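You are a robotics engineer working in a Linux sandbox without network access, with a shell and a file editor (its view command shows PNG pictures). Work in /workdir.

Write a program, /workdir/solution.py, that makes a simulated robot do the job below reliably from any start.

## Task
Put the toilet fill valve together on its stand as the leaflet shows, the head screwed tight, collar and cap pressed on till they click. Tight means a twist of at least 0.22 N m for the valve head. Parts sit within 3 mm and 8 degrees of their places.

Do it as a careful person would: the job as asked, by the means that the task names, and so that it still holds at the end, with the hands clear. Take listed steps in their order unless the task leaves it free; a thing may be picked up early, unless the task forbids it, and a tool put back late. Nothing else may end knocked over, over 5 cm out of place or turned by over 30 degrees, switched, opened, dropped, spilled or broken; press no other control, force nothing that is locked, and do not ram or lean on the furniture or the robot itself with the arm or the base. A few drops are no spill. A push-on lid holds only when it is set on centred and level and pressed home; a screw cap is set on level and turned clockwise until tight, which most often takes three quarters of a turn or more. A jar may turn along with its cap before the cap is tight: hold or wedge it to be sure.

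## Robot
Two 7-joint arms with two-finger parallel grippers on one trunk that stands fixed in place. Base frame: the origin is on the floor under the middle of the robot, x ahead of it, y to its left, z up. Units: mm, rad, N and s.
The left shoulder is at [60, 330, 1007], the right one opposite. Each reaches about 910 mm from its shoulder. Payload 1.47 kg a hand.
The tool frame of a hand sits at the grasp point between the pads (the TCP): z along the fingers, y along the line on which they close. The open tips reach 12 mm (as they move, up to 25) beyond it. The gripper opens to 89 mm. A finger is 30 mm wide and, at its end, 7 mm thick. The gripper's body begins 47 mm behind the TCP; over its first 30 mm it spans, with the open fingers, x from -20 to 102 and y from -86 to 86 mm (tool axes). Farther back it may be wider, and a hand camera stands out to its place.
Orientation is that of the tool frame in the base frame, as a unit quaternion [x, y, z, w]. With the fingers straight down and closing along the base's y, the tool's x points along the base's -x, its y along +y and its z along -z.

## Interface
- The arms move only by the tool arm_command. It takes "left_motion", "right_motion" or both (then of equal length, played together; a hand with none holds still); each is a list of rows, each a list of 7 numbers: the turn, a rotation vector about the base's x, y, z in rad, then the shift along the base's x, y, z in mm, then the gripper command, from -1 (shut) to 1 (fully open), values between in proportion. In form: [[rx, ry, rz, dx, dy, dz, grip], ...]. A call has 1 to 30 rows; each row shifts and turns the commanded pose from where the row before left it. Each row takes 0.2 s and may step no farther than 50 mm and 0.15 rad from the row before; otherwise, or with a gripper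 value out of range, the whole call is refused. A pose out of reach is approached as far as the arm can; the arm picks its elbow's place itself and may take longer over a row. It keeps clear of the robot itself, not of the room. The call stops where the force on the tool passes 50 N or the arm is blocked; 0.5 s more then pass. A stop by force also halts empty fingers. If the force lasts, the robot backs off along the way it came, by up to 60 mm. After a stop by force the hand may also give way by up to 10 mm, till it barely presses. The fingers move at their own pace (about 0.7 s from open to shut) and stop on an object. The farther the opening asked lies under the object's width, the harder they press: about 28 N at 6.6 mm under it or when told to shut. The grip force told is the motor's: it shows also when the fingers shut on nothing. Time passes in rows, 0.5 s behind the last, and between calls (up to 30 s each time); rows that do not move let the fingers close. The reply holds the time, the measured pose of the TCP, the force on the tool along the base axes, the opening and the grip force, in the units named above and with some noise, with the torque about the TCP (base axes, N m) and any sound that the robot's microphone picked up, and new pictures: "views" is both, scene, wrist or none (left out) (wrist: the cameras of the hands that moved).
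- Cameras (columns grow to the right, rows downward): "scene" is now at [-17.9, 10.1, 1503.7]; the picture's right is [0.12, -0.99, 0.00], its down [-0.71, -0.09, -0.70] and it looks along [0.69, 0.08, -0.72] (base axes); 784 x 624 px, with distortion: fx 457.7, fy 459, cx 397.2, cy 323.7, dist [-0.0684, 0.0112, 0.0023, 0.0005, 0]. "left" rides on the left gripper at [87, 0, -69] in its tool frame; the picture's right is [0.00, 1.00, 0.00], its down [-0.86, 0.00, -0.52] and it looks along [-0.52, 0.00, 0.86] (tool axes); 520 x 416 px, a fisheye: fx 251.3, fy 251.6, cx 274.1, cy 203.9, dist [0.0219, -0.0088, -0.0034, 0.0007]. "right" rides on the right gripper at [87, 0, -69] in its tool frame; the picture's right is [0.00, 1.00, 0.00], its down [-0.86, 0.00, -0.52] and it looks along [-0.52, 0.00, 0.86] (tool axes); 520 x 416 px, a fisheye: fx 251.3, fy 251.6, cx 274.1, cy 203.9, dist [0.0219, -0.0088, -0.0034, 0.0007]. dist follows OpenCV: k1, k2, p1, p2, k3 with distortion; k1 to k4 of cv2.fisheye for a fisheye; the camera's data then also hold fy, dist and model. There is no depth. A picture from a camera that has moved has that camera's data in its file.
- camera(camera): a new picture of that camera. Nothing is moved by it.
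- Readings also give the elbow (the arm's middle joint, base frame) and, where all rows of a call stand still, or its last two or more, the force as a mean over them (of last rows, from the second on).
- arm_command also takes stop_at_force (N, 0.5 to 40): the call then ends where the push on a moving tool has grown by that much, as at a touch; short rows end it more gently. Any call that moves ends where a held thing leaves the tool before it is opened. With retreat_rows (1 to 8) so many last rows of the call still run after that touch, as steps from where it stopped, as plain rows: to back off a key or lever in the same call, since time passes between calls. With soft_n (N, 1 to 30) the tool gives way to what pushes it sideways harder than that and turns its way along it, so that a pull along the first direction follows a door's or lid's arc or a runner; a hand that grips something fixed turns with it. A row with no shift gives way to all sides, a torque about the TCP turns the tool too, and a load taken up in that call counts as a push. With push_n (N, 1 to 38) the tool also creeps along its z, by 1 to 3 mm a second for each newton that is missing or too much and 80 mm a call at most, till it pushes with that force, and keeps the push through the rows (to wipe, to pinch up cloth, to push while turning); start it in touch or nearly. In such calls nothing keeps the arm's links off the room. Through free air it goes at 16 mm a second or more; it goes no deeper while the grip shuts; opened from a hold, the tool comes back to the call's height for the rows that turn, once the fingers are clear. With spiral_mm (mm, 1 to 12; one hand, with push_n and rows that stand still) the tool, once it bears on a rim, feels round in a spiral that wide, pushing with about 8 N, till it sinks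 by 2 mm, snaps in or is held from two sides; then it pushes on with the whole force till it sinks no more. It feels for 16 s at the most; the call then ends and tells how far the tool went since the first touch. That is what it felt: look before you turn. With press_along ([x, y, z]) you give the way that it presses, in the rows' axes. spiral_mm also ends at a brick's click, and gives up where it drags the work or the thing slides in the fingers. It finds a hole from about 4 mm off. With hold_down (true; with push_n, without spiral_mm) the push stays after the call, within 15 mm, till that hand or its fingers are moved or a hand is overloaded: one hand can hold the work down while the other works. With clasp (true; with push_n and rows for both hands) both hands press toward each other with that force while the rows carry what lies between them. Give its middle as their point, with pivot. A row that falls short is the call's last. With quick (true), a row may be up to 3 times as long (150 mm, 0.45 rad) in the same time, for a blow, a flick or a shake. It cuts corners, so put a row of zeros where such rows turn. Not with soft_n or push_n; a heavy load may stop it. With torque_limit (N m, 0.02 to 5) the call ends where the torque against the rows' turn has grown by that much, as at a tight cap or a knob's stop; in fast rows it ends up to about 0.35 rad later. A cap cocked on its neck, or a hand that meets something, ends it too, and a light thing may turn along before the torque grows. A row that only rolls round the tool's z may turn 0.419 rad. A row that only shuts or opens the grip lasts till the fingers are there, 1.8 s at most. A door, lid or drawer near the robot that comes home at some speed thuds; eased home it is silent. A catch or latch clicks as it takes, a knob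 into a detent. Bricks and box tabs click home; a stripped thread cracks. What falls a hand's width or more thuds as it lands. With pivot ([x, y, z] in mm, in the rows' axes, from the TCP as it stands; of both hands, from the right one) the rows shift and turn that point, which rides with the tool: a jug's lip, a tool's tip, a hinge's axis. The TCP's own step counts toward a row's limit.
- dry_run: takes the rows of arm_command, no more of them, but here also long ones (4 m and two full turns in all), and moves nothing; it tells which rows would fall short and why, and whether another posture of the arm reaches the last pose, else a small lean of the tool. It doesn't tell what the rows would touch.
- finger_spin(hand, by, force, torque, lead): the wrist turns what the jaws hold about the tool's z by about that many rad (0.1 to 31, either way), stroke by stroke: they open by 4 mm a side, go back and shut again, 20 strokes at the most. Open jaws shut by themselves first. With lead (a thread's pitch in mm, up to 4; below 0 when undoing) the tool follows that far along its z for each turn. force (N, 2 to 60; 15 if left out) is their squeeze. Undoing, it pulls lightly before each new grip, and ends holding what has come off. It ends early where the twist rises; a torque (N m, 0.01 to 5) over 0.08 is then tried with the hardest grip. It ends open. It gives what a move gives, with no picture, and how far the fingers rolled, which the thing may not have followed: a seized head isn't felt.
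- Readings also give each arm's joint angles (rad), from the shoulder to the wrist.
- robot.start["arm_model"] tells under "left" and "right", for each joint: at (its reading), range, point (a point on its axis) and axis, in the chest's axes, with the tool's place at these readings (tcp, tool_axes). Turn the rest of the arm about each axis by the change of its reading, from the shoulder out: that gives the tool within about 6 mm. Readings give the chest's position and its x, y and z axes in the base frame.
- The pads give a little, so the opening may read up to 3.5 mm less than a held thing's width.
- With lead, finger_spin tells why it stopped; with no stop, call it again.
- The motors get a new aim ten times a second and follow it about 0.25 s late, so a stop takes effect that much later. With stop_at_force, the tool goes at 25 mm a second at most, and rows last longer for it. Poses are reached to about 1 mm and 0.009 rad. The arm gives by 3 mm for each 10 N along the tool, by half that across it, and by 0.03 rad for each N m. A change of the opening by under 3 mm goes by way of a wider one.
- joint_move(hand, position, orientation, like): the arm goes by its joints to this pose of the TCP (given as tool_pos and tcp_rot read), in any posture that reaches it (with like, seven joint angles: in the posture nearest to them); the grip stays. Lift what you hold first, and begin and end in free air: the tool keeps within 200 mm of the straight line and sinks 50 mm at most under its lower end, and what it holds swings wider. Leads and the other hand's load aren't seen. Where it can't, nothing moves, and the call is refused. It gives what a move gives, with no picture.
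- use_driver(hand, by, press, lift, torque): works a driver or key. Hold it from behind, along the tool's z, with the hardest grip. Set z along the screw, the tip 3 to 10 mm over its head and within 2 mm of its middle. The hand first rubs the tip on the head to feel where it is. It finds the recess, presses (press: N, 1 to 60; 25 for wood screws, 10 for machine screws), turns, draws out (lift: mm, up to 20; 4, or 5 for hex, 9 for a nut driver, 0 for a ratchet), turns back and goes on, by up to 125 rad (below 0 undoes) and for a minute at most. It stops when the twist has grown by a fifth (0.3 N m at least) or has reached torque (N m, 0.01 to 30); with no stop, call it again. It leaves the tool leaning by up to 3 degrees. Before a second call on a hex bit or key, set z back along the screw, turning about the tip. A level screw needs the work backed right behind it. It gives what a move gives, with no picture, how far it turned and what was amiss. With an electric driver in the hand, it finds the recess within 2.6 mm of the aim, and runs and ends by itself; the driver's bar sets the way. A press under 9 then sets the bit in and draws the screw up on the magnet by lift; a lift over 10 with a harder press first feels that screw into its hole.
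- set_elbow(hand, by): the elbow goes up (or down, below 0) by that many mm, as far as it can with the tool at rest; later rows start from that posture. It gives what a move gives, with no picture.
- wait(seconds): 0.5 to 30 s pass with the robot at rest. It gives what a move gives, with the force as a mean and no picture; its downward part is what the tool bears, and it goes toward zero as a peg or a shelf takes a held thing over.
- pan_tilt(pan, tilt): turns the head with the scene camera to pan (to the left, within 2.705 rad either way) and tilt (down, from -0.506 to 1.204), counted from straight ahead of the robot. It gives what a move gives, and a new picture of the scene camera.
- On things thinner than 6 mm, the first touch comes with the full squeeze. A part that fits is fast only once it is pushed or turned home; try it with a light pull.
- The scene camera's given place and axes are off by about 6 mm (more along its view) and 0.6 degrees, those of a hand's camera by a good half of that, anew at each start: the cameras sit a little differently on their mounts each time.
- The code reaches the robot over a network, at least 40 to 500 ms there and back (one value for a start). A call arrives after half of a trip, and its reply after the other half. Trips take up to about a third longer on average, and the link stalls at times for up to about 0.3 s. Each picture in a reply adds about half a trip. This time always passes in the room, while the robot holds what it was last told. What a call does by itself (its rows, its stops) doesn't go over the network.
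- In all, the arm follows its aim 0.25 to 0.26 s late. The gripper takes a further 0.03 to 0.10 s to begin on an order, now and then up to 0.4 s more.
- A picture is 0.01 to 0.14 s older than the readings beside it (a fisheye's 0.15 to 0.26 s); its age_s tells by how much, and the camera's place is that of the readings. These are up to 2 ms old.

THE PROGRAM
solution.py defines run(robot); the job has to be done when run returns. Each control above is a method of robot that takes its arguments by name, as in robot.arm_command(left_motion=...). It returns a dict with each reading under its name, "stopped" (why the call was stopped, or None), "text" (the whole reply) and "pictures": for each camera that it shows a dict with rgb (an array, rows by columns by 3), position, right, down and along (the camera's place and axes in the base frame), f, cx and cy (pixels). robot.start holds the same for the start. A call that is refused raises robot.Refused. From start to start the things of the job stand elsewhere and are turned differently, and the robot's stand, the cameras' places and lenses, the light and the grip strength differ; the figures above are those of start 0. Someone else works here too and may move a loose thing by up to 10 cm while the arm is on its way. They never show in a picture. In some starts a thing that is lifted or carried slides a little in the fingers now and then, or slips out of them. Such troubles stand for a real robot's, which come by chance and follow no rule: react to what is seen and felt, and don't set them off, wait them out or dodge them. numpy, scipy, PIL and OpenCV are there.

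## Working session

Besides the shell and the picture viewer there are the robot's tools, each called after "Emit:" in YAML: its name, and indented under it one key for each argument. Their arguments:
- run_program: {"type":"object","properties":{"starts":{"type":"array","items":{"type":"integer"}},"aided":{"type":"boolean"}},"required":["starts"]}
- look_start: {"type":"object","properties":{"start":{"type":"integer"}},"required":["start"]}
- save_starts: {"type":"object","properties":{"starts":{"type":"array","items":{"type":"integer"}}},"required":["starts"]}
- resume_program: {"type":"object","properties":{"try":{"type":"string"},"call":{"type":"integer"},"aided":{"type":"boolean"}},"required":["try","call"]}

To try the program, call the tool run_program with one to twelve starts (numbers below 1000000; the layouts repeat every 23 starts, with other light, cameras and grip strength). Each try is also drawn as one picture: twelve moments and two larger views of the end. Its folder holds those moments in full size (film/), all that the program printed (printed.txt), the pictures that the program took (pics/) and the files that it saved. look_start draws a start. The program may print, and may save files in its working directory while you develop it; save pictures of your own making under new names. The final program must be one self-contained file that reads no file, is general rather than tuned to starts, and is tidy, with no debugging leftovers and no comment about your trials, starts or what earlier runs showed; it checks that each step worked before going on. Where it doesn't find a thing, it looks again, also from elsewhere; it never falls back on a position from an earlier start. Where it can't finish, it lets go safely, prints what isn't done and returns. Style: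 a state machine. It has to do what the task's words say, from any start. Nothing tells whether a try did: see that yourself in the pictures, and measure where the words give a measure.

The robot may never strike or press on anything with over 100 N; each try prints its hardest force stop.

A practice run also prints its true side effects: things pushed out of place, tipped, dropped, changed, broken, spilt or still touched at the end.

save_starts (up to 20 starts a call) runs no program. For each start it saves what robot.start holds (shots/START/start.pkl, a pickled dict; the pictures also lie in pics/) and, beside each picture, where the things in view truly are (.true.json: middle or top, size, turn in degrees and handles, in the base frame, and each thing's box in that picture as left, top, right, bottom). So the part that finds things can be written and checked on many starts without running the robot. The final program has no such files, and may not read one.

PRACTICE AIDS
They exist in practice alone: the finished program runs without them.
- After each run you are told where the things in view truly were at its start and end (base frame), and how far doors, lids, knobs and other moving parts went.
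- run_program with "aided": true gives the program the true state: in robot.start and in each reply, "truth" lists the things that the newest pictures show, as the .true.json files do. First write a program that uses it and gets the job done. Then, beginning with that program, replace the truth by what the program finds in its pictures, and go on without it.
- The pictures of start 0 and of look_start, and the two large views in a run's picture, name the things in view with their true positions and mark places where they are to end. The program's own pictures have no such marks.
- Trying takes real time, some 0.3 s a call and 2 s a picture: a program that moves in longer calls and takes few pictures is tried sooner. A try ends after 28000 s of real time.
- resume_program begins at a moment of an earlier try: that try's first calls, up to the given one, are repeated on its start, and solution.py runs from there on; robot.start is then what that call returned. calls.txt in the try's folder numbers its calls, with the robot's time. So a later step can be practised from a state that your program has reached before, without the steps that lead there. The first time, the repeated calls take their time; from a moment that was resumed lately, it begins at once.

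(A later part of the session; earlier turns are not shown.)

```bash
cd /workdir; cat src/e_*.py
```

```text
# ---------------------------------------------------------------- where things are

@dataclass(eq=False)
class Guess:
    foot: np.ndarray
    evidence: float


class World:
    """What is known of the table, the loose things on it and the stack on the stand."""

    def __init__(self, pan):
        self.table = 740.0      # a usual table, until the hand cameras have measured it
        self.ahead = pan
        self.guesses = {kind: [] for kind in THINGS}
        self.vacated = []       # where parts stood before they were taken
        self.stack = {}         # the parts on the stand, with the heights of their feet

    def best(self, kind):
        return max(self.guesses[kind], key=lambda guess: guess.evidence, default=None)

    def where(self, kind):
        best = self.best(kind)
        return at_height(best.foot, self.table) if best and best.evidence > 0.25 else None

    def loose(self):
        places = {kind: self.where(kind) for kind in THINGS if kind not in self.stack}
        return {kind: foot for kind, foot in places.items() if foot is not None}

    def spread(self):
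        """Places on the table where things stand or stood."""
        return np.array([self.middle(), *self.loose().values(), *self.vacated])

    def note(self, kind, foot):
        self.guesses[kind] = [] if foot is None else [Guess(foot, 1.5)]

    def doubt(self, kind):
        """Drops the best guess at where a thing is."""
        self.guesses[kind] = [guess for guess in self.guesses[kind] if guess is not self.best(kind)]

    def middle(self):
        stand = self.where(STAND)
        return heading(self.ahead) * 700 + UP * self.table if stand is None else stand

    def stack_bodies(self, foot):
        return [Body(STAND.shape, foot)] + [Body(kind.shape, foot + UP * height) for kind, height in self.stack.items()]

    def stack_height(self):
        return max([STAND.shape.height] + [height + kind.shape.height for kind, height in self.stack.items()])

    def colours(self, view):
        around = bearing((0, 0), self.middle()) + np.linspace(-0.45, 0.45, 30)
        return Colours(view, np.array([heading(a) * d + UP * self.table for a in around for d in range(580, 800, 18)]))

    def observe(self, view, kinds, held=(), rough=False):
        """Weighs a picture's evidence on where these things are, and tells which of them it shows.

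        A rough picture only adds hints.
        """
        colours, shown = self.colours(view), []
        for kind in kinds:
            guesses, sightings = self.guesses[kind], self.sightings(colours, kind, held)
            seen_again = []
            for score, foot in sightings:
                near = [guess for guess in guesses if apart(guess.foot, foot) < (40 if rough else 14)]
                if not near:
                    near = [Guess(foot, 0.0)]
                    guesses += near
                elif not rough and score > min(0.35, near[0].evidence / 2):
                    near[0].foot = foot
                near[0].evidence = min(near[0].evidence + score * (0.6 if rough else 1), 2.0)
                seen_again.append(near[0])
            if rough:
                continue
            best = max([score for score, _ in sightings], default=0)
            for guess in guesses:
                if guess not in seen_again:
                    table, free = colours.shares(kind, at_height(guess.foot, self.table))
                    if table > 0.8:
                        guess.evidence = 0
                    elif free > 0.8 and best > 0.4:
                        guess.evidence = min(guess.evidence, best / 2)
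            guesses[:] = [guess for guess in guesses if guess.evidence > 0]
            if self.best(kind) in seen_again:
                shown.append(kind)
        return shown

    def sightings(self, colours, kind, held):
        """Places with a thing's colour, scored by how well its outline fits there."""
        found = []
        for score, foot in colours.spots(kind, self.middle(), 560):
            if kind is STAND:
                foot, support = locate(colours.view, self.stack_bodies(foot), held, 12)
                score *= np.sqrt(support)
            elif kind is not HOLDER:
                foot, support = locate(colours.view, [Body(kind.shape, foot)], held, 5)
                score *= support
            if score > 0.12:
                found.append((score, foot))
        return found

    def height_on_stand(self, view, kind, low, high):
        """How high, between two heights, a part sits on the stand if it shows there; refines the stand's place too."""
        colours, foot = self.colours(view), self.where(STAND)

        def bodies(shift, height):
            stack = {**self.stack, kind: height}
            return [Body(each.shape, foot + shift + UP * z) for each, z in {STAND: 0, **stack}.items()]

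        shift = best_shift(view, bodies(0, low)[:-1], bodies(0, low)[-1:], 6)
        scores = {}
        for height in np.arange(low, high + 0.1, 1.5):
            *below, part = bodies(shift, height)
            scores[height] = colours.shown(kind, part, below) * edge_score(view, part, below)
        height = max(scores, key=scores.get)
        if scores[height] < 0.12:
            return None
        values, _ = fit_outlines(lambda v: [(view, bodies(shift + [*v[:2], 0], height + v[2]))], [3, 3, 1.5])
        self.note(STAND, foot + shift + [*values[:2], 0])
        return float(np.clip(height + values[2], low, high))


def locate(view, bodies, others, reach):
    """Slides upright bodies together over the table till their outlines fit; gives the first one's foot."""
    def moved(shift):
        return [Body(body.shape, body.foot + shift, body.rot) for body in bodies]

    rough = best_shift(view, bodies, others, reach)
    fine, support = fit_outlines(lambda v: [(view, moved(rough + [*v, 0]))], [4, 4], others)
    return bodies[0].foot + rough + [*fine, 0], support


def fit_held(view, body, hinge):
    """Where a held part is in the picture: it may have shifted, and pivoted about the line between the pads."""
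    def posed(v):
        rot = turn(hinge * v[3])
        middle = body.world(UP * body.shape.height / 2)
        return Body(body.shape, middle + v[:3] + rot @ (body.foot - middle), rot @ body.rot)

    rough = np.r_[best_shift(view, [body], (), 3), 0]
    fine, support = fit_outlines(lambda v: [(view, [posed(rough + v)])], [1.5, 1.5, 0.5, 0.004])
    return posed(rough + fine), support


def trace(view, foot, bodies_at, reach):
    """Points on the stack's rims, from its foot, and the pixels where a picture shows them."""
    near, _ = locate(view, bodies_at(foot), (), reach)

    def posed(v):
        rot = turn([v[3], v[4], 0])
        return [Body(body.shape, near + v[:3] + rot @ (body.foot - near), rot) for body in bodies_at(near)]

    bodies = posed(fit_outlines(lambda v: [(view, posed(v))], [6, 6, 8, 0.02, 0.02])[0])
    outlines = [body.outline(view, [b for b in bodies if b is not body])[0] for body in bodies]
    points = np.concatenate([plain.world(points) for plain, points in zip(bodies_at(np.zeros(3)), outlines)])
    return points, view.project(np.concatenate([body.world(points) for body, points in zip(bodies, outlines)]))


def calibrate(views, foot, bodies_at, table_slack):
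    """A hand camera's true mount and the stand's foot, from pictures of the stand; also the misfit in pixels."""
    def misses(v):
        for view in views:
            view.remount(v[:6])
        return [(view.project(points + foot + v[6:]) - pixels).ravel() / np.sqrt(len(points))
                for view, (points, pixels) in zip(views, traces)]

    def weighed(v):
        return np.concatenate([2.5 * miss / (1 + miss @ miss) ** 0.25 for miss in misses(v)] + [v / slack])

    slack, values = np.array([0.007] * 3 + [3.5, 3.5, 6, 30, 30, table_slack]), np.zeros(9)
    for reach in (14, 6, 3):
        traces = [trace(view, foot + values[6:], bodies_at, reach) for view in views]
        values = least_squares(weighed, values, x_scale=slack).x
        misfit = np.linalg.norm(np.concatenate(misses(values))) / np.sqrt(len(views))
    return values[:6], foot + values[6:], misfit
```

```bash
cd /workdir; cat src/f_*.py
```

```text
# ---------------------------------------------------------------- planning

RING_TILT = 1.1     # flat enough for the hand camera to pass the tube on the way down
TILTS = {1.1: 0.0, 0.85: 0.3, 0.6: 1.0, 0.45: 1.3, 0.3: 1.5, 0.0: 2.0}     # with their costs
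PLAY = 14           # the fingers open by this much more than a part is wide
LIFT = 45           # of the hand between two strokes on the valve head
HIGH = 270          # above the table, a height from which the hand can go anywhere


def filled(corners, count=5):
    """Points spread over a solid with these corners."""
    return np.unique(np.linspace(corners[:, None], corners[None], count).reshape(-1, 3).round(), axis=0)


def hand_points(width):
    """Points of the hand, in the tool's frame, at an opening."""
    half, tip = width / 2, finger_tip(width)
    knuckle = (54 + 0.37 * width, -46 - 0.28 * width)
    finger = np.r_[filled(box((-15, 15), (half, half + 7), (tip, tip - 12)), 3),
                   filled(box((-15, 15), (half, half + 13), (tip - 12, tip - 42)), 3),
                   filled(np.r_[box((-15, 15), (half + 13,), (tip - 42,)), box((-9, 9), knuckle[:1], knuckle[1:])])]
    shell = np.r_[box((-24, 24), (-48, 48), (-47,)), box((-36, 36), (-42, 42), (-150,))]
    return np.r_[finger, finger * [1, -1, 1], filled(shell, 9), filled(box((-55,), (-17, 17), (-84, -120))),
                 filled(box((72, 102), (-17, 17), (-62, -100)), 3)]


def link_balls(arm, q):
    """Middles and radii of balls that cover the arm from the elbow to the flange."""
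    tcp, tool, points, axes = arm.chain.forward(q)
    along, wrist, elbow, across = tool[:, :, 2], points[:, 5], points[:, 3], axes[:, 5]
    middles = [tcp - 170 * along, tcp - 225 * along, wrist - 15 * along, wrist + 65 * across, wrist - 65 * across]
    middles += [wrist + share * (elbow - wrist) for share in (0.3, 0.55, 0.8, 1.0)]
    return np.stack(middles, 1), np.array([42, 48, 52, 45, 45, 70, 90, 100, 100])


def grasp_offset(kind, tilt):
    """How far the part's axis is ahead of the TCP, and its foot below it."""
    tip = finger_tip(kind.width)
    ahead = max(0.0, tip * np.sin(tilt) - 15 * np.cos(tilt) - 3)
    return ahead, kind.low + tip * np.cos(tilt) + 15 * np.sin(tilt)


@dataclass
class Hold:
    """One way to come at a part or at the stand."""
    arm: Arm
    tilt: float
    azimuth: float
    top: float = 0      # above the table, the height that the hand comes down from
    cost: float = 0

    @property
    def rot(self):
        return attitude(self.azimuth, self.tilt)

    def tcp(self, kind, foot):
        ahead, below = grasp_offset(kind, self.tilt)
        return foot - heading(self.azimuth) * ahead + UP * below


class Planner:
    """Finds ways for the hands that keep clear of the things, the other arm and the room."""

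    def __init__(self, world, arms):
        self.world, self.arms = world, arms

    def other(self, arm):
        return next(each for each in self.arms if each is not arm)

    def obstacles(self, without=(), berth=0):
        """Upright cylinders as x, y, radius, top."""
        rows = [(0, 0, 0, -1e3)]
        for kind, foot in self.world.loose().items():
            if kind is STAND and kind not in without:
                rows += [(*foot[:2], 58, foot[2] + 20), (*foot[:2], 28 + berth, foot[2] + self.world.stack_height())]
            elif kind not in without:
                rows.append((*foot[:2], kind.shape.radius, foot[2] + kind.shape.height))
        return np.array(rows)

    def inside_room(self, joints):
        """How well elbow and wrist keep to the ground plan that the robot and the things span: it holds no wall."""
        corners = [arm.shoulder[:2] - [behind, 0] for arm in self.arms for behind in (0, 200)]
        edges = ConvexHull(np.r_[corners, self.world.spread()[:, :2]]).equations
        return 25 - (joints[:, [3, 5], :2] @ edges[:, :2].T + edges[:, 2]).max((1, 2))

    def clearance(self, arm, q, width, obstacles, load=None):
        """The least gap between the arm and anything else, in each posture."""
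        tcp, tool, joints, _ = arm.chain.forward(q)
        hand = hand_points(width)
        if load is not None:
            hand = np.r_[hand, load.world(box(*[(-load.shape.radius, load.shape.radius)] * 2, (0,)) * 0.8)]
        balls, radii = link_balls(arm, q)
        points = np.concatenate([hand @ tool.transpose(0, 2, 1) + tcp[:, None], balls], 1)
        sizes = np.r_[np.zeros(len(hand)), radii]
        beside = apart(points[:, :, None], obstacles) - obstacles[:, 2]
        above = points[:, :, 2:] - obstacles[:, 3]
        gaps = np.hypot(np.maximum(beside, 0), np.maximum(above, 0)) + np.minimum(np.maximum(beside, above), 0)
        other = self.other(arm)
        idle, idle_radii = link_balls(other, other.idle[None])
        idle, idle_radii = np.r_[idle[0], [3 * idle[0, 0] - 2 * idle[0, 1]]], np.r_[idle_radii, 105]
        to_other = np.linalg.norm(points[:, :, None] - idle, axis=3) - idle_radii
        to_room = self.inside_room(joints)
        to_table = (balls[..., 2] - radii).min(1) - self.world.table + 5
        return np.min([(np.minimum(gaps.min(2), to_other.min(2)) - sizes).min(1),
                       np.where(to_room > 0, np.inf, 18 + to_room), to_table], 0)

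    def holds(self, kind, foot, arm, tilts, without, top):
        """For each tilt, the best way for an arm to hold a part with its foot at a place."""
        radial = bearing(arm.shoulder, foot)
        ways = [Hold(arm, tilt, radial + swerve, top, TILTS[tilt] / 2 + 3 * abs(swerve) * (0.3 + tilt))
                for tilt in tilts for swerve in np.arange(-6, 7) * (0.15 if tilt > 0.4 else 0.25)]
        rots, lows = [way.rot for way in ways], np.array([way.tcp(kind, foot) for way in ways])
        highs = lows + UP * (self.world.table + top - lows[:, 2:])
        (low, low_easy), (high, high_easy) = (arm.chain.inverse(places, rots) for places in (lows, highs))
        straight = np.array([way.azimuth == radial for way in ways])
        bent = (low[:, 5] * high[:, 5] > 0) & (np.minimum(abs(low[:, 5]), abs(high[:, 5])) > 0.25)
        obstacles = self.obstacles(without)
        gaps = np.minimum(*(self.clearance(arm, q, kind.width + PLAY, obstacles) for q in (low, high)))
        strain = np.maximum(np.maximum(abs(low[:, 3] - 2), abs(high[:, 3] - 2)) - 0.8, 0)
        best = {}
        for way, good, gap, extra in zip(ways, low_easy & high_easy & (straight | bent), gaps, strain):
            way.cost += 0.25 * max(16 - gap, 0) + 2 * max(5 - gap, 0) + 3 * extra
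            if good and gap > 1 and (way.tilt not in best or way.cost < best[way.tilt].cost):
                best[way.tilt] = way
        return best

    def picks(self, kind, foot):
        for top in (200, 120):
            ways = {(arm, tilt): way for arm in self.arms for tilt, way in self.holds(kind, foot, arm, TILTS, [kind], top).items()}
            if ways:
                break
        return ways

    def fittings(self, kind):
        seat = self.world.where(STAND) + UP * kind.rest
        tilts = (RING_TILT,) if kind.ring else tuple(TILTS)
        return {(arm, tilt): way for arm in self.arms if arm.calibrated
                for tilt, way in self.holds(kind, seat, arm, tilts, [kind, STAND], HIGH - 15).items()}

    def fitting(self, kind):
        """The best hold on a part that is on the stand."""
        ways = self.fittings(kind).values()
        if not ways:
            raise Trouble("the stand is out of reach")
        return min(ways, key=lambda way: way.cost + 0.5 * way.arm.parked)

    @staticmethod
    def pair(takes, gives):
        """The cheapest two holds with the same arm and tilt, or None."""
        pairs = [(takes[key], gives[key]) for key in takes if key in gives]
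        return min(pairs, key=lambda pair: pair[0].cost + pair[1].cost + 0.5 * pair[0].arm.parked, default=None)

    def room_at(self, kind, spots):
        """The gap between a part, if it stood there, and the other things."""
        others = self.obstacles([kind])
        return (apart(spots[..., None, :], others) - others[:, 2]).min(-1) - kind.shape.radius

    def free_spots(self, kind, near):
        """Empty places among the things, where the table must be; those near a place first."""
        feet = self.world.spread()[:, :2]
        edges = ConvexHull(feet, qhull_options="QJ").equations
        spots = box(*[np.arange(low, high, 20) for low, high in zip(feet.min(0), feet.max(0))], [self.world.table])
        gaps = self.room_at(kind, spots)
        good = ((spots[:, :2] @ edges[:, :2].T + edges[:, 2]).max(1) < 0) & (gaps > 25)
        order = np.argsort((apart(spots, near) - 3 * np.minimum(gaps, 70))[good])
        return spots[good][order]

    def relay(self, kind, takes, gives):
        """Holds and a spot to put the part down on, from where it can go to the stand; or None."""
        for spot in self.free_spots(kind, self.world.where(kind))[:120:2]:
            there = self.picks(kind, spot)
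            first, second = self.pair(takes, there), self.pair(there, gives)
            if first and second:
                return (*first, spot)
        return None

    def aside(self, kind, arm, tilt):
        """A hold and a spot to put down a part that is held at a tilt, near where it came from."""
        for spot in self.free_spots(kind, self.world.vacated[-1])[:120:2]:
            hold = self.holds(kind, spot, arm, [tilt], [kind], 200).get(tilt)
            if hold:
                return hold, spot
        raise Trouble(f"no free spot for the {kind.name}")

    def outermost(self, arm):
        """The place among the things that lies farthest out on this arm's side."""
        return max(self.world.spread(), key=lambda foot: bearing(arm.shoulder, foot) * arm.shoulder[1])

    def parking(self, arm):
        """A pose out of the other arm's way, as high and as far back as the elbow has room for."""
        azimuth = bearing(arm.shoulder, self.outermost(arm))
        poses = [(arm.shoulder + heading(azimuth) * 420 + UP * up, attitude(azimuth, tilt))
                 for up, tilt in ((250, 0.6), (195, 0.35), (145, 0))]
        roomy = self.inside_room(arm.chain.forward(arm.chain.inverse(*zip(*poses))[0])[2]) > 0
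        return poses[np.argmax(roomy) if roomy.any() else -1]

    def lookout(self, arm, target):
        """A pose from which the hand camera sees the table round a place."""
        azimuth, reach = bearing(arm.shoulder, target), np.clip(apart(arm.shoulder, target) - 120, 480, 620)
        return at_height(arm.shoulder + heading(azimuth) * reach, self.world.table + HIGH), attitude(azimuth, 0.8)

    def stand_views(self, arm):
        """Poses within reach from which the hand camera sees the stand from different sides."""
        top = self.world.where(STAND) + UP * self.world.stack_height()
        radial = bearing(arm.shoulder, top)
        poses = [(top - heading(radial + swerve) * back + UP * up, attitude(radial + swerve, tilt))
                 for swerve, tilt, back, up in ((0, 0.4, 120, 70), (0.8, 0.4, 100, 70), (-0.8, 0.4, 100, 70),
                                                (-0.45, 1.0, 60, 55), (0.45, 1.0, 60, 55), (0, 1.1, 40, 45))]
        q, easy = arm.chain.inverse(*zip(*poses))
        good = easy & (self.clearance(arm, q, arm.width, self.obstacles()) > 18)
        return [pose for pose, usable in zip(poses, good) if usable]

    def viewpoint(self, hold, kind):
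        """A place short of the stand from which the hand camera sees it past a held part."""
        over = hold.tcp(kind, self.world.where(STAND) + UP * (kind.entry + 20))
        places = over - np.outer((100, 85, 70, 55, 40), heading(hold.azimuth))
        q, easy = hold.arm.chain.inverse(places, [hold.rot] * len(places))
        return places[np.argmax(easy & (self.clearance(hold.arm, q, 89, self.obstacles()) > 18))]

    def stroke(self):
        """The hold on the valve head that leaves the widest turn to both sides, and that turn."""
        foot = self.world.where(STAND) + UP * HEAD.rest
        obstacles, swerves, options = self.obstacles([STAND]), np.arange(-15, 16) * 0.1, []
        for arm, tilt in product(self.arms, (0.0, 0.15, 0.3, 0.45, 0.6, 0.75)):
            hold = Hold(arm, tilt, bearing(arm.shoulder, foot))
            rots, good = [turn(UP * swerve) @ hold.rot for swerve in swerves], True
            for lift in (0, LIFT):
                q, easy = arm.chain.inverse([hold.tcp(HEAD, foot) + UP * lift] * len(rots), rots)
                good &= easy & (q[:, 3] > 0.7) & (q[:, 5] > 0.3) & (self.clearance(arm, q, HEAD.width + PLAY, obstacles) > 10)
            reach = np.abs(swerves[~good]).min(initial=1.6) - 0.1
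            if arm.calibrated and reach > 0.15:
                options.append((reach - tilt - 0.1 * arm.parked, hold, reach))
        if not options:
            raise Trouble("the valve head is out of reach for turning")
        return max(options, key=lambda option: option[0])[1:]

    def ladder(self, arm, place, rot):
        """For each of a row of levels, the highest place within reach over a place, and the posture there."""
        levels = np.maximum(self.world.table + np.arange(60, HIGH + 100, 30), place[2])
        places = np.array([at_height(place, level) for level in (place[2], *levels)])
        q, easy = arm.chain.inverse(places, [rot] * len(places))
        rungs = np.maximum.accumulate(np.arange(len(places)) * easy)[1:]
        return zip(places[rungs], q[rungs])

    def way(self, arm, place, rot):
        """A start and an end, over the tool and over a place, between which the arm can swing: low, but clear."""
        obstacles, options = self.obstacles(berth=90), []
        for (start, first), (end, last) in zip(self.ladder(arm, arm.aim, arm.aim_rot), self.ladder(arm, place, rot)):
            path = np.linspace(first if start[2] > arm.aim[2] else arm.joints, last, 16)[1:]
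            gap = self.clearance(arm, path, arm.width, obstacles, arm.load).min()
            if gap > 18:
                return start, end
            options.append((gap, start, end, path))
        _, start, end, path = max(options, key=lambda option: option[0])
        if self.clearance(arm, path, arm.width, self.obstacles(), arm.load).min() < 2:
            raise Trouble(f"no free way for the {arm.side} arm")
        return start, end
```

```bash
cd /workdir; cat src/g_*.py
```

```text
# ---------------------------------------------------------------- the job

PATIENCE = 70       # steps that one part may take
TWIST = 0.3         # N m that the valve head has to withstand: a margin over what counts as tight


def require(condition, trouble):
    if not condition:
        raise Trouble(trouble)


class Job:
    """The state machine: each state does one step, checks it, and returns the state that follows."""

    def __init__(self, robot):
        self.robot = robot
        self.arms = [Arm(robot, side) for side in ("left", "right")]
        self.world = World(robot.start["head pan, tilt"][0])
        self.planner = Planner(self.world, self.arms)
        self.arm = self.arms[0]         # the arm at work
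        self.todo = list(PARTS)
        self.take = self.give = None    # the holds that take the part up and put it down
        self.spot = None                # where it is put down on its way, if it can't go straight to the stand
        self.sweep = 0.0                # half of a stroke that turns the head
        self.felt = None                # the height at which the part was let go on the stand
        self.steps = 0                  # since the last part was done

    @property
    def part(self):
        return self.todo[0]

    def step(self, state):
        self.steps += 1
        if self.steps > PATIENCE or state == self.finish:
            return self.finish()
        try:
            return state()
        except (Trouble, self.robot.Refused) as trouble:
            print(f"Setback: {trouble}.")
            return self.recover

    # ------------------------------------------------------------ moves

    def free_move(self, stopped):
        require(not stopped, f"the {self.arm.side} arm was stopped: {stopped}")

    def travel(self, arm, place, rot):
        """Up, across by the joints, and carefully down to a pose."""
        start, end = self.planner.way(arm, place, rot)
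        self.arm, arm.parked = arm, False
        if start[2] > arm.aim[2] + 1:
            self.free_move(arm.slide(start, step=15))
        try:
            self.free_move(arm.swing(end, rot))
        except self.robot.Refused:
            end = at_height(end, max(end[2], arm.aim[2], self.world.table + HIGH))
            self.free_move(arm.slide(at_height(arm.aim, end[2]), step=15))
            self.free_move(arm.slide(end, rot, step=20))
        if end[2] > place[2] + 1:
            self.free_move(arm.slide(place, step=5, stop_at_force=6))

    def park(self, arm):
        if not arm.parked:
            self.travel(arm, *self.planner.parking(arm))
            arm.idle, arm.parked = arm.joints, True

    def go(self, arm, place, rot):
        self.park(self.planner.other(arm))
        self.travel(arm, place, rot)

    def unplaced(self):
        return [kind for kind in THINGS if kind not in self.world.stack]

    # ------------------------------------------------------------ finding things

    def begin(self):
        self.world.observe(View(self.robot.start["pictures"]["scene"]), THINGS, rough=True)
        for arm in self.arms:
            self.free_move(arm.swing(*self.planner.parking(arm)))
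            arm.idle, arm.parked = arm.joints, True
        return self.search

    def search(self):
        """Looks over the table with the head's camera, then with each hand's from two places."""
        for arm in self.arms:
            self.park(arm)
        self.world.observe(View(self.robot.camera(camera="scene")["pictures"]["scene"]), self.unplaced(), rough=True)
        for arm in self.arms:
            arm.open_to(89)
            for target in (self.planner.outermost(arm), self.world.middle()):
                self.go(arm, *self.planner.lookout(arm, target))
                self.world.observe(arm.look(), self.unplaced())
            if self.needs_calibration(arm):
                self.calibrate_hand(arm)
        require(self.world.where(STAND) is not None, "the stand is not to be seen")
        return self.review if self.world.where(self.part) is None else self.choose

    def needs_calibration(self, arm):
        wanted = not arm.calibrated and arm.calibrations < 4 and self.world.where(STAND) is not None
        return wanted and len(self.planner.stand_views(arm)) >= 3

    def calibrate_hand(self, arm):
        """Finds how a hand's camera sits on its mount, and the table's height, from views of the stand."""
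        views, foot = [], self.world.where(STAND)
        arm.calibrations += 1
        for pose in self.planner.stand_views(arm):
            self.go(arm, *pose)
            views.append(arm.look())
            self.world.observe(views[-1], [STAND])
            if self.world.where(STAND) is None or apart(self.world.where(STAND), foot) > 25:
                return
        table_known = any(each.calibrated for each in self.arms)
        mount, foot, misfit = calibrate(views, foot, self.world.stack_bodies, 1 if table_known else 20)
        if misfit < 0.7:
            arm.mount, arm.calibrated, self.world.table = mount, True, foot[2]
            self.world.note(STAND, foot)

    # ------------------------------------------------------------ taking a part up

    def plan(self):
        foot = self.world.where(self.part)
        takes, gives = self.planner.picks(self.part, foot), self.planner.fittings(self.part)
        direct = self.planner.pair(takes, gives)
        way = (*direct, None) if direct else self.planner.relay(self.part, takes, gives)
        require(way, f"the {self.part.name} is out of reach")
        self.take, self.give, self.spot = way

    def choose(self):
        if self.world.where(self.part) is None or self.world.where(STAND) is None:
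            return self.search
        for arm in self.arms:
            if self.needs_calibration(arm):
                self.calibrate_hand(arm)
                return self.choose
        self.plan()
        return self.approach

    def approach(self):
        """Goes over the part and looks whether it and its neighbours are still where they were."""
        before, arm = self.take, self.take.arm
        over = at_height(before.tcp(self.part, self.world.where(self.part)), self.world.table + before.top)
        self.go(arm, over, before.rot)
        arm.open_to(89)
        if self.part not in self.world.observe(arm.look(), self.unplaced()):
            self.world.doubt(self.part)
            return self.choose
        if self.world.where(STAND) is None:
            return self.search
        self.plan()
        same = self.take.arm is arm and self.take.tilt == before.tilt and abs(self.take.azimuth - before.azimuth) < 0.06
        if same and apart(over, self.take.tcp(self.part, self.world.where(self.part))) < 25:
            return self.grasp
        return self.approach

    def grasp(self):
        part, arm = self.part, self.arm
        foot = self.world.where(part)
        self.free_move(arm.slide(at_height(self.take.tcp(part, foot), arm.aim[2]), self.take.rot))
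        arm.open_to(part.width + PLAY)
        self.free_move(arm.slide(self.take.tcp(part, foot) + UP * 38, step=5, stop_at_force=5))
        if part not in self.world.observe(arm.look(), [part]) or apart(foot, self.world.where(part)) > 8:
            return self.choose
        foot = self.world.where(part)
        self.close_on(self.take, foot)
        self.world.vacated.append(foot)
        self.world.note(part, None)
        self.free_move(arm.slide(arm.aim + UP * 50, step=10))
        self.check_grip()
        return self.offer if self.spot is None else self.set_down

    def close_on(self, hold, foot):
        """Lowers the open fingers round the part, which stands upright with its foot at a place, and shuts them."""
        arm, place = self.arm, hold.tcp(self.part, foot)
        self.free_move(arm.slide(at_height(place, arm.aim[2])))
        if arm.slide(place + UP, step=4, stop_at_force=4):
            require(arm.place[2] < place[2] + 3, f"a finger met something beside the {self.part.name}")
            place = at_height(place, arm.place[2] + 1)
        arm.trim(place, (1.5, 1.5, 0.9))
        arm.open_to(0)
        self.check_grip()
        across = arm.rot[:, 1]
        arm.carry(Body(self.part.shape, foot - across * ((foot - arm.place) @ across)))

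    def gripping(self):
        return abs(self.arm.width - self.part.width) < 4

    def check_grip(self):
        require(self.gripping(), f"the {self.part.name} is not in the fingers as it should be")

    def let_go(self):
        """Takes the load off the hand and opens the fingers."""
        arm = self.arm
        arm.relax()
        arm.open_to(max(self.part.width, arm.width) + PLAY)
        arm.load = None

    def put_aside(self):
        """Chooses a free spot for a part that is held badly."""
        self.give, self.spot = self.planner.aside(self.part, self.arm, self.give.tilt)
        return self.set_down

    def set_down(self):
        """Puts the part on a free spot of the table, to be taken up anew."""
        arm, part = self.arm, self.part
        place = self.give.tcp(part, self.spot)
        self.go(arm, place + UP * 90, self.give.rot)
        self.check_grip()
        self.world.observe(arm.look(), [kind for kind in self.unplaced() if kind is not part], [arm.carried()])
        if self.planner.room_at(part, self.spot) < 12:
            return self.put_aside
        arm.slide(place + UP * 15, step=5, stop_at_force=4)
        arm.slide(place - UP * 8, step=2, stop_at_force=4)
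        self.check_grip()
        self.world.note(part, arm.carried().foot)
        self.let_go()
        self.free_move(arm.slide(arm.aim + UP * 60, step=10))
        return self.choose

    # ------------------------------------------------------------ putting it on the stand

    def offer(self):
        """Brings the part before the stand and measures both in one picture, till two pictures agree."""
        arm, world = self.arm, self.world
        self.go(arm, self.planner.viewpoint(self.give, self.part), self.give.rot)
        for _ in range(3):
            view, stand = arm.look(), world.where(STAND)
            self.check_grip()
            body, support = fit_held(view, arm.carried(), arm.rot[:, 1])
            require(support > 0.4, f"the {self.part.name} has moved in the fingers")
            foot, support = locate(view, world.stack_bodies(stand), [body], 8)
            if support < 0.45:
                return self.follow_stand(view, body)
            world.note(STAND, foot)
            if apart(foot, stand) < 1.2:
                break
        arm.carry(body)
        return self.insert

    def follow_stand(self, view, held):
        require(STAND in self.world.observe(view, [STAND], [held]), "the stand is not where it was")
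        give = self.planner.fittings(self.part).get((self.arm, self.give.tilt))
        require(give, "the stand has been moved out of reach")
        self.give = give
        return self.offer

    def tcp_for(self, height):
        """The place of the tool that has the held part on the stand's axis, its foot at a height."""
        return self.world.where(STAND) + UP * height - self.arm.rot @ self.arm.load.foot

    def foot_height(self):
        return self.arm.carried().foot[2] - self.world.table

    def insert(self):
        """Feels the part onto the stack."""
        arm, part = self.arm, self.part
        self.free_move(arm.slide(at_height(self.tcp_for(0), arm.aim[2]), step=15))
        over = self.tcp_for(part.entry + 3.5)
        self.free_move(arm.slide(arm.aim + over - arm.place, step=5, stop_at_force=5))
        arm.trim(over, (0.6, 0.6, 1.5))
        arm.slide(arm.aim - UP * 9, step=1.5, stop_at_force=4)
        self.check_grip()
        if self.foot_height() > part.entry - 3:
            self.feel_round()
        return self.lower

    def feel_round(self):
        """Slides the part lightly over the rim in a spiral till it sinks in."""
        arm = self.arm
        middle = arm.aim - UP * 4
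        spiral = [middle + heading(angle) * 0.19 * angle for angle in np.sqrt(np.arange(1, 61) * 9.5)]
        for first in range(0, len(spiral), 4):
            arm.play([np.r_[0, 0, 0, shift] for shift in np.diff([arm.aim, *spiral[first:first + 4]], axis=0)])
            self.check_grip()
            if self.foot_height() < self.part.entry - 3:
                arm.slide(at_height(arm.place, arm.aim[2]))
                return
        raise Trouble(f"the {self.part.name} does not go on")

    def lower(self):
        """Lowers the part till it rests."""
        arm, part = self.arm, self.part
        if self.foot_height() > part.rest + 15:
            arm.slide(arm.aim - UP * (self.foot_height() - part.rest - 6), step=5, stop_at_force=8)
        arm.slide(arm.aim - UP * (self.foot_height() - part.rest + 7), step=1.5, stop_at_force=4)
        self.check_grip()
        return self.press if part.fixing == "click" else self.release

    def press(self):
        """Presses the held part home till it clicks."""
        arm = self.arm
        for force in (8, 15, 21, 28):
            if not self.clicked():
                arm.bear_down(force)
        return self.release

    def clicked(self):
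        return any(sound in arm.heard for arm in self.arms for sound in ("snap", "click"))

    def release(self):
        arm = self.arm
        self.felt = self.foot_height()
        self.let_go()
        viewpoint = self.planner.viewpoint(self.give, self.part)
        self.free_move(arm.slide(at_height(arm.aim, viewpoint[2] + 10), step=10))
        self.free_move(arm.slide(viewpoint))
        return self.inspect

    def inspect(self):
        """Looks whether the part sits where it belongs."""
        part, world = self.part, self.world
        world.stack.pop(part, None)
        view, height = self.arm.look(), None
        if self.felt is not None and abs(self.felt - part.rest) < 2.5:
            height = world.height_on_stand(view, part, part.rest - 1, part.rest + 1)
        if height is None:
            height = world.height_on_stand(view, part, part.seat, part.entry + 3)
        if height is None:
            world.observe(view, self.unplaced())
            return self.choose
        world.stack[part] = height
        world.note(part, None)
        if height > part.rest + 2.5 or (part.fixing == "click" and not self.clicked()):
            return self.regrip
        return self.grip_head if part.fixing == "screw" else self.next_part

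    def next_part(self):
        part = self.todo.pop(0)
        self.world.stack[part], self.steps = part.seat, 0
        for arm in self.arms:
            arm.heard = ""
        return self.choose if self.todo else self.finish

    # ------------------------------------------------------------ screwing the head on

    def grip_head(self):
        """Brings the open fingers over the head, turned as far back as they go."""
        hold, self.sweep = self.planner.stroke()
        self.give = Hold(hold.arm, hold.tilt, hold.azimuth + self.sweep)
        foot = self.world.where(STAND) + UP * self.world.stack[HEAD]
        self.go(hold.arm, hold.tcp(HEAD, foot) + UP * LIFT, hold.rot)
        self.arm.open_to(HEAD.width + PLAY)
        self.free_move(self.arm.slide(self.arm.aim, self.give.rot))
        return self.screw

    def screw(self):
        """One clockwise stroke, bearing down so that the stand does not turn along."""
        arm, world = self.arm, self.world
        height = world.height_on_stand(arm.look(), HEAD, max(HEAD.seat, world.stack[HEAD] - 3), world.stack[HEAD] + 1.5)
        require(height is not None, "the valve head is not where it was")
        world.stack[HEAD] = height
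        self.close_on(self.give, world.where(STAND) + UP * height)
        arm.slide(arm.aim - UP * 7, step=4)
        stiff = arm.twist(2 * self.sweep, 0.101, torque_limit=0.18)
        if stiff and height > HEAD.seat + 3:
            arm.slide(arm.aim, self.give.rot)
            raise Trouble("the valve head jams")
        tight = stiff and self.tighten()
        self.let_go()
        self.free_move(arm.slide(arm.aim + UP * LIFT, step=15))
        if tight:
            return self.next_part
        self.free_move(arm.slide(arm.aim, self.give.rot))
        return self.screw

    def tighten(self):
        """Twists on slowly, with a push that neither the stand nor the fingers slip at; tells whether it held."""
        arm = self.arm
        for push in (9, 12, 6):
            arm.bear_down(push)
            arm.rest()
            if arm.twist(0.1, 0.01, torque_limit=TWIST - min(arm.torque[2], 0)):
                arm.bear_down(push)
                arm.twist(0.08, 0.005, torque_limit=1.4 * TWIST)
                return True
        return False

    # ------------------------------------------------------------ setbacks

    def threaded(self):
        """Whether the held part is on the stand rather than above or beside it."""
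        stand = self.world.where(STAND)
        return stand is not None and apart(self.arm.carried().foot, stand) < 12 and self.foot_height() < self.part.entry - 3

    def recover(self):
        """Frees the hand, keeping hold of a part that would fall."""
        arm = self.arm
        arm.rest()
        arm.settle()
        if arm.load is not None and arm.width > 4 and not self.threaded():
            arm.slide(arm.aim + UP * 20, step=10)
            return self.put_aside
        if arm.grip == -1:
            self.let_go()
        if arm.aim[2] < self.world.table + HIGH - 40:
            arm.slide(at_height(arm.aim, self.world.table + HIGH - 30), step=10)
        return self.review if self.world.where(self.part) is None else self.choose

    def review(self):
        """Goes to look at the stand."""
        if self.world.where(STAND) is None:
            return self.search
        self.give, self.felt = self.planner.fitting(self.part), None
        self.go(self.give.arm, self.planner.viewpoint(self.give, self.part), self.give.rot)
        self.arm.open_to(89)
        self.world.observe(self.arm.look(), [STAND])
        return self.search if self.world.where(STAND) is None else self.inspect

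    def regrip(self):
        """Takes hold again of a part that is on the stand but not home."""
        part, world = self.part, self.world
        height = part.rest if world.stack[part] < part.rest + 4 else world.stack[part]
        foot, self.give = world.where(STAND) + UP * height, self.planner.fitting(part)
        self.go(self.give.arm, at_height(self.give.tcp(part, foot), world.table + self.give.top), self.give.rot)
        self.arm.open_to(part.width + PLAY)
        self.close_on(self.give, foot)
        del world.stack[part]
        if self.threaded():
            return self.lower
        self.free_move(self.arm.slide(self.arm.aim + UP * 20, step=5))
        return self.offer

    # ------------------------------------------------------------ the end

    def finish(self):
        """Puts down what is still held, takes the hands away and tells how far the job got."""
        if self.arm.load is not None:
            self.attempt(self.let_go if self.threaded() else lambda: self.put_aside()())
        for arm in self.arms:
            self.attempt(self.park, arm)
        if self.todo:
            print("Not done: " + ", ".join(part.name for part in self.todo) + ".")
        else:
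            print("The fill valve is put together.")

    def attempt(self, action, *arguments):
        try:
            action(*arguments)
        except (Trouble, self.robot.Refused) as trouble:
            print(f"Setback: {trouble}.")


def run(robot):
    job = Job(robot)
    state = job.begin
    while state:
        state = job.step(state)
```

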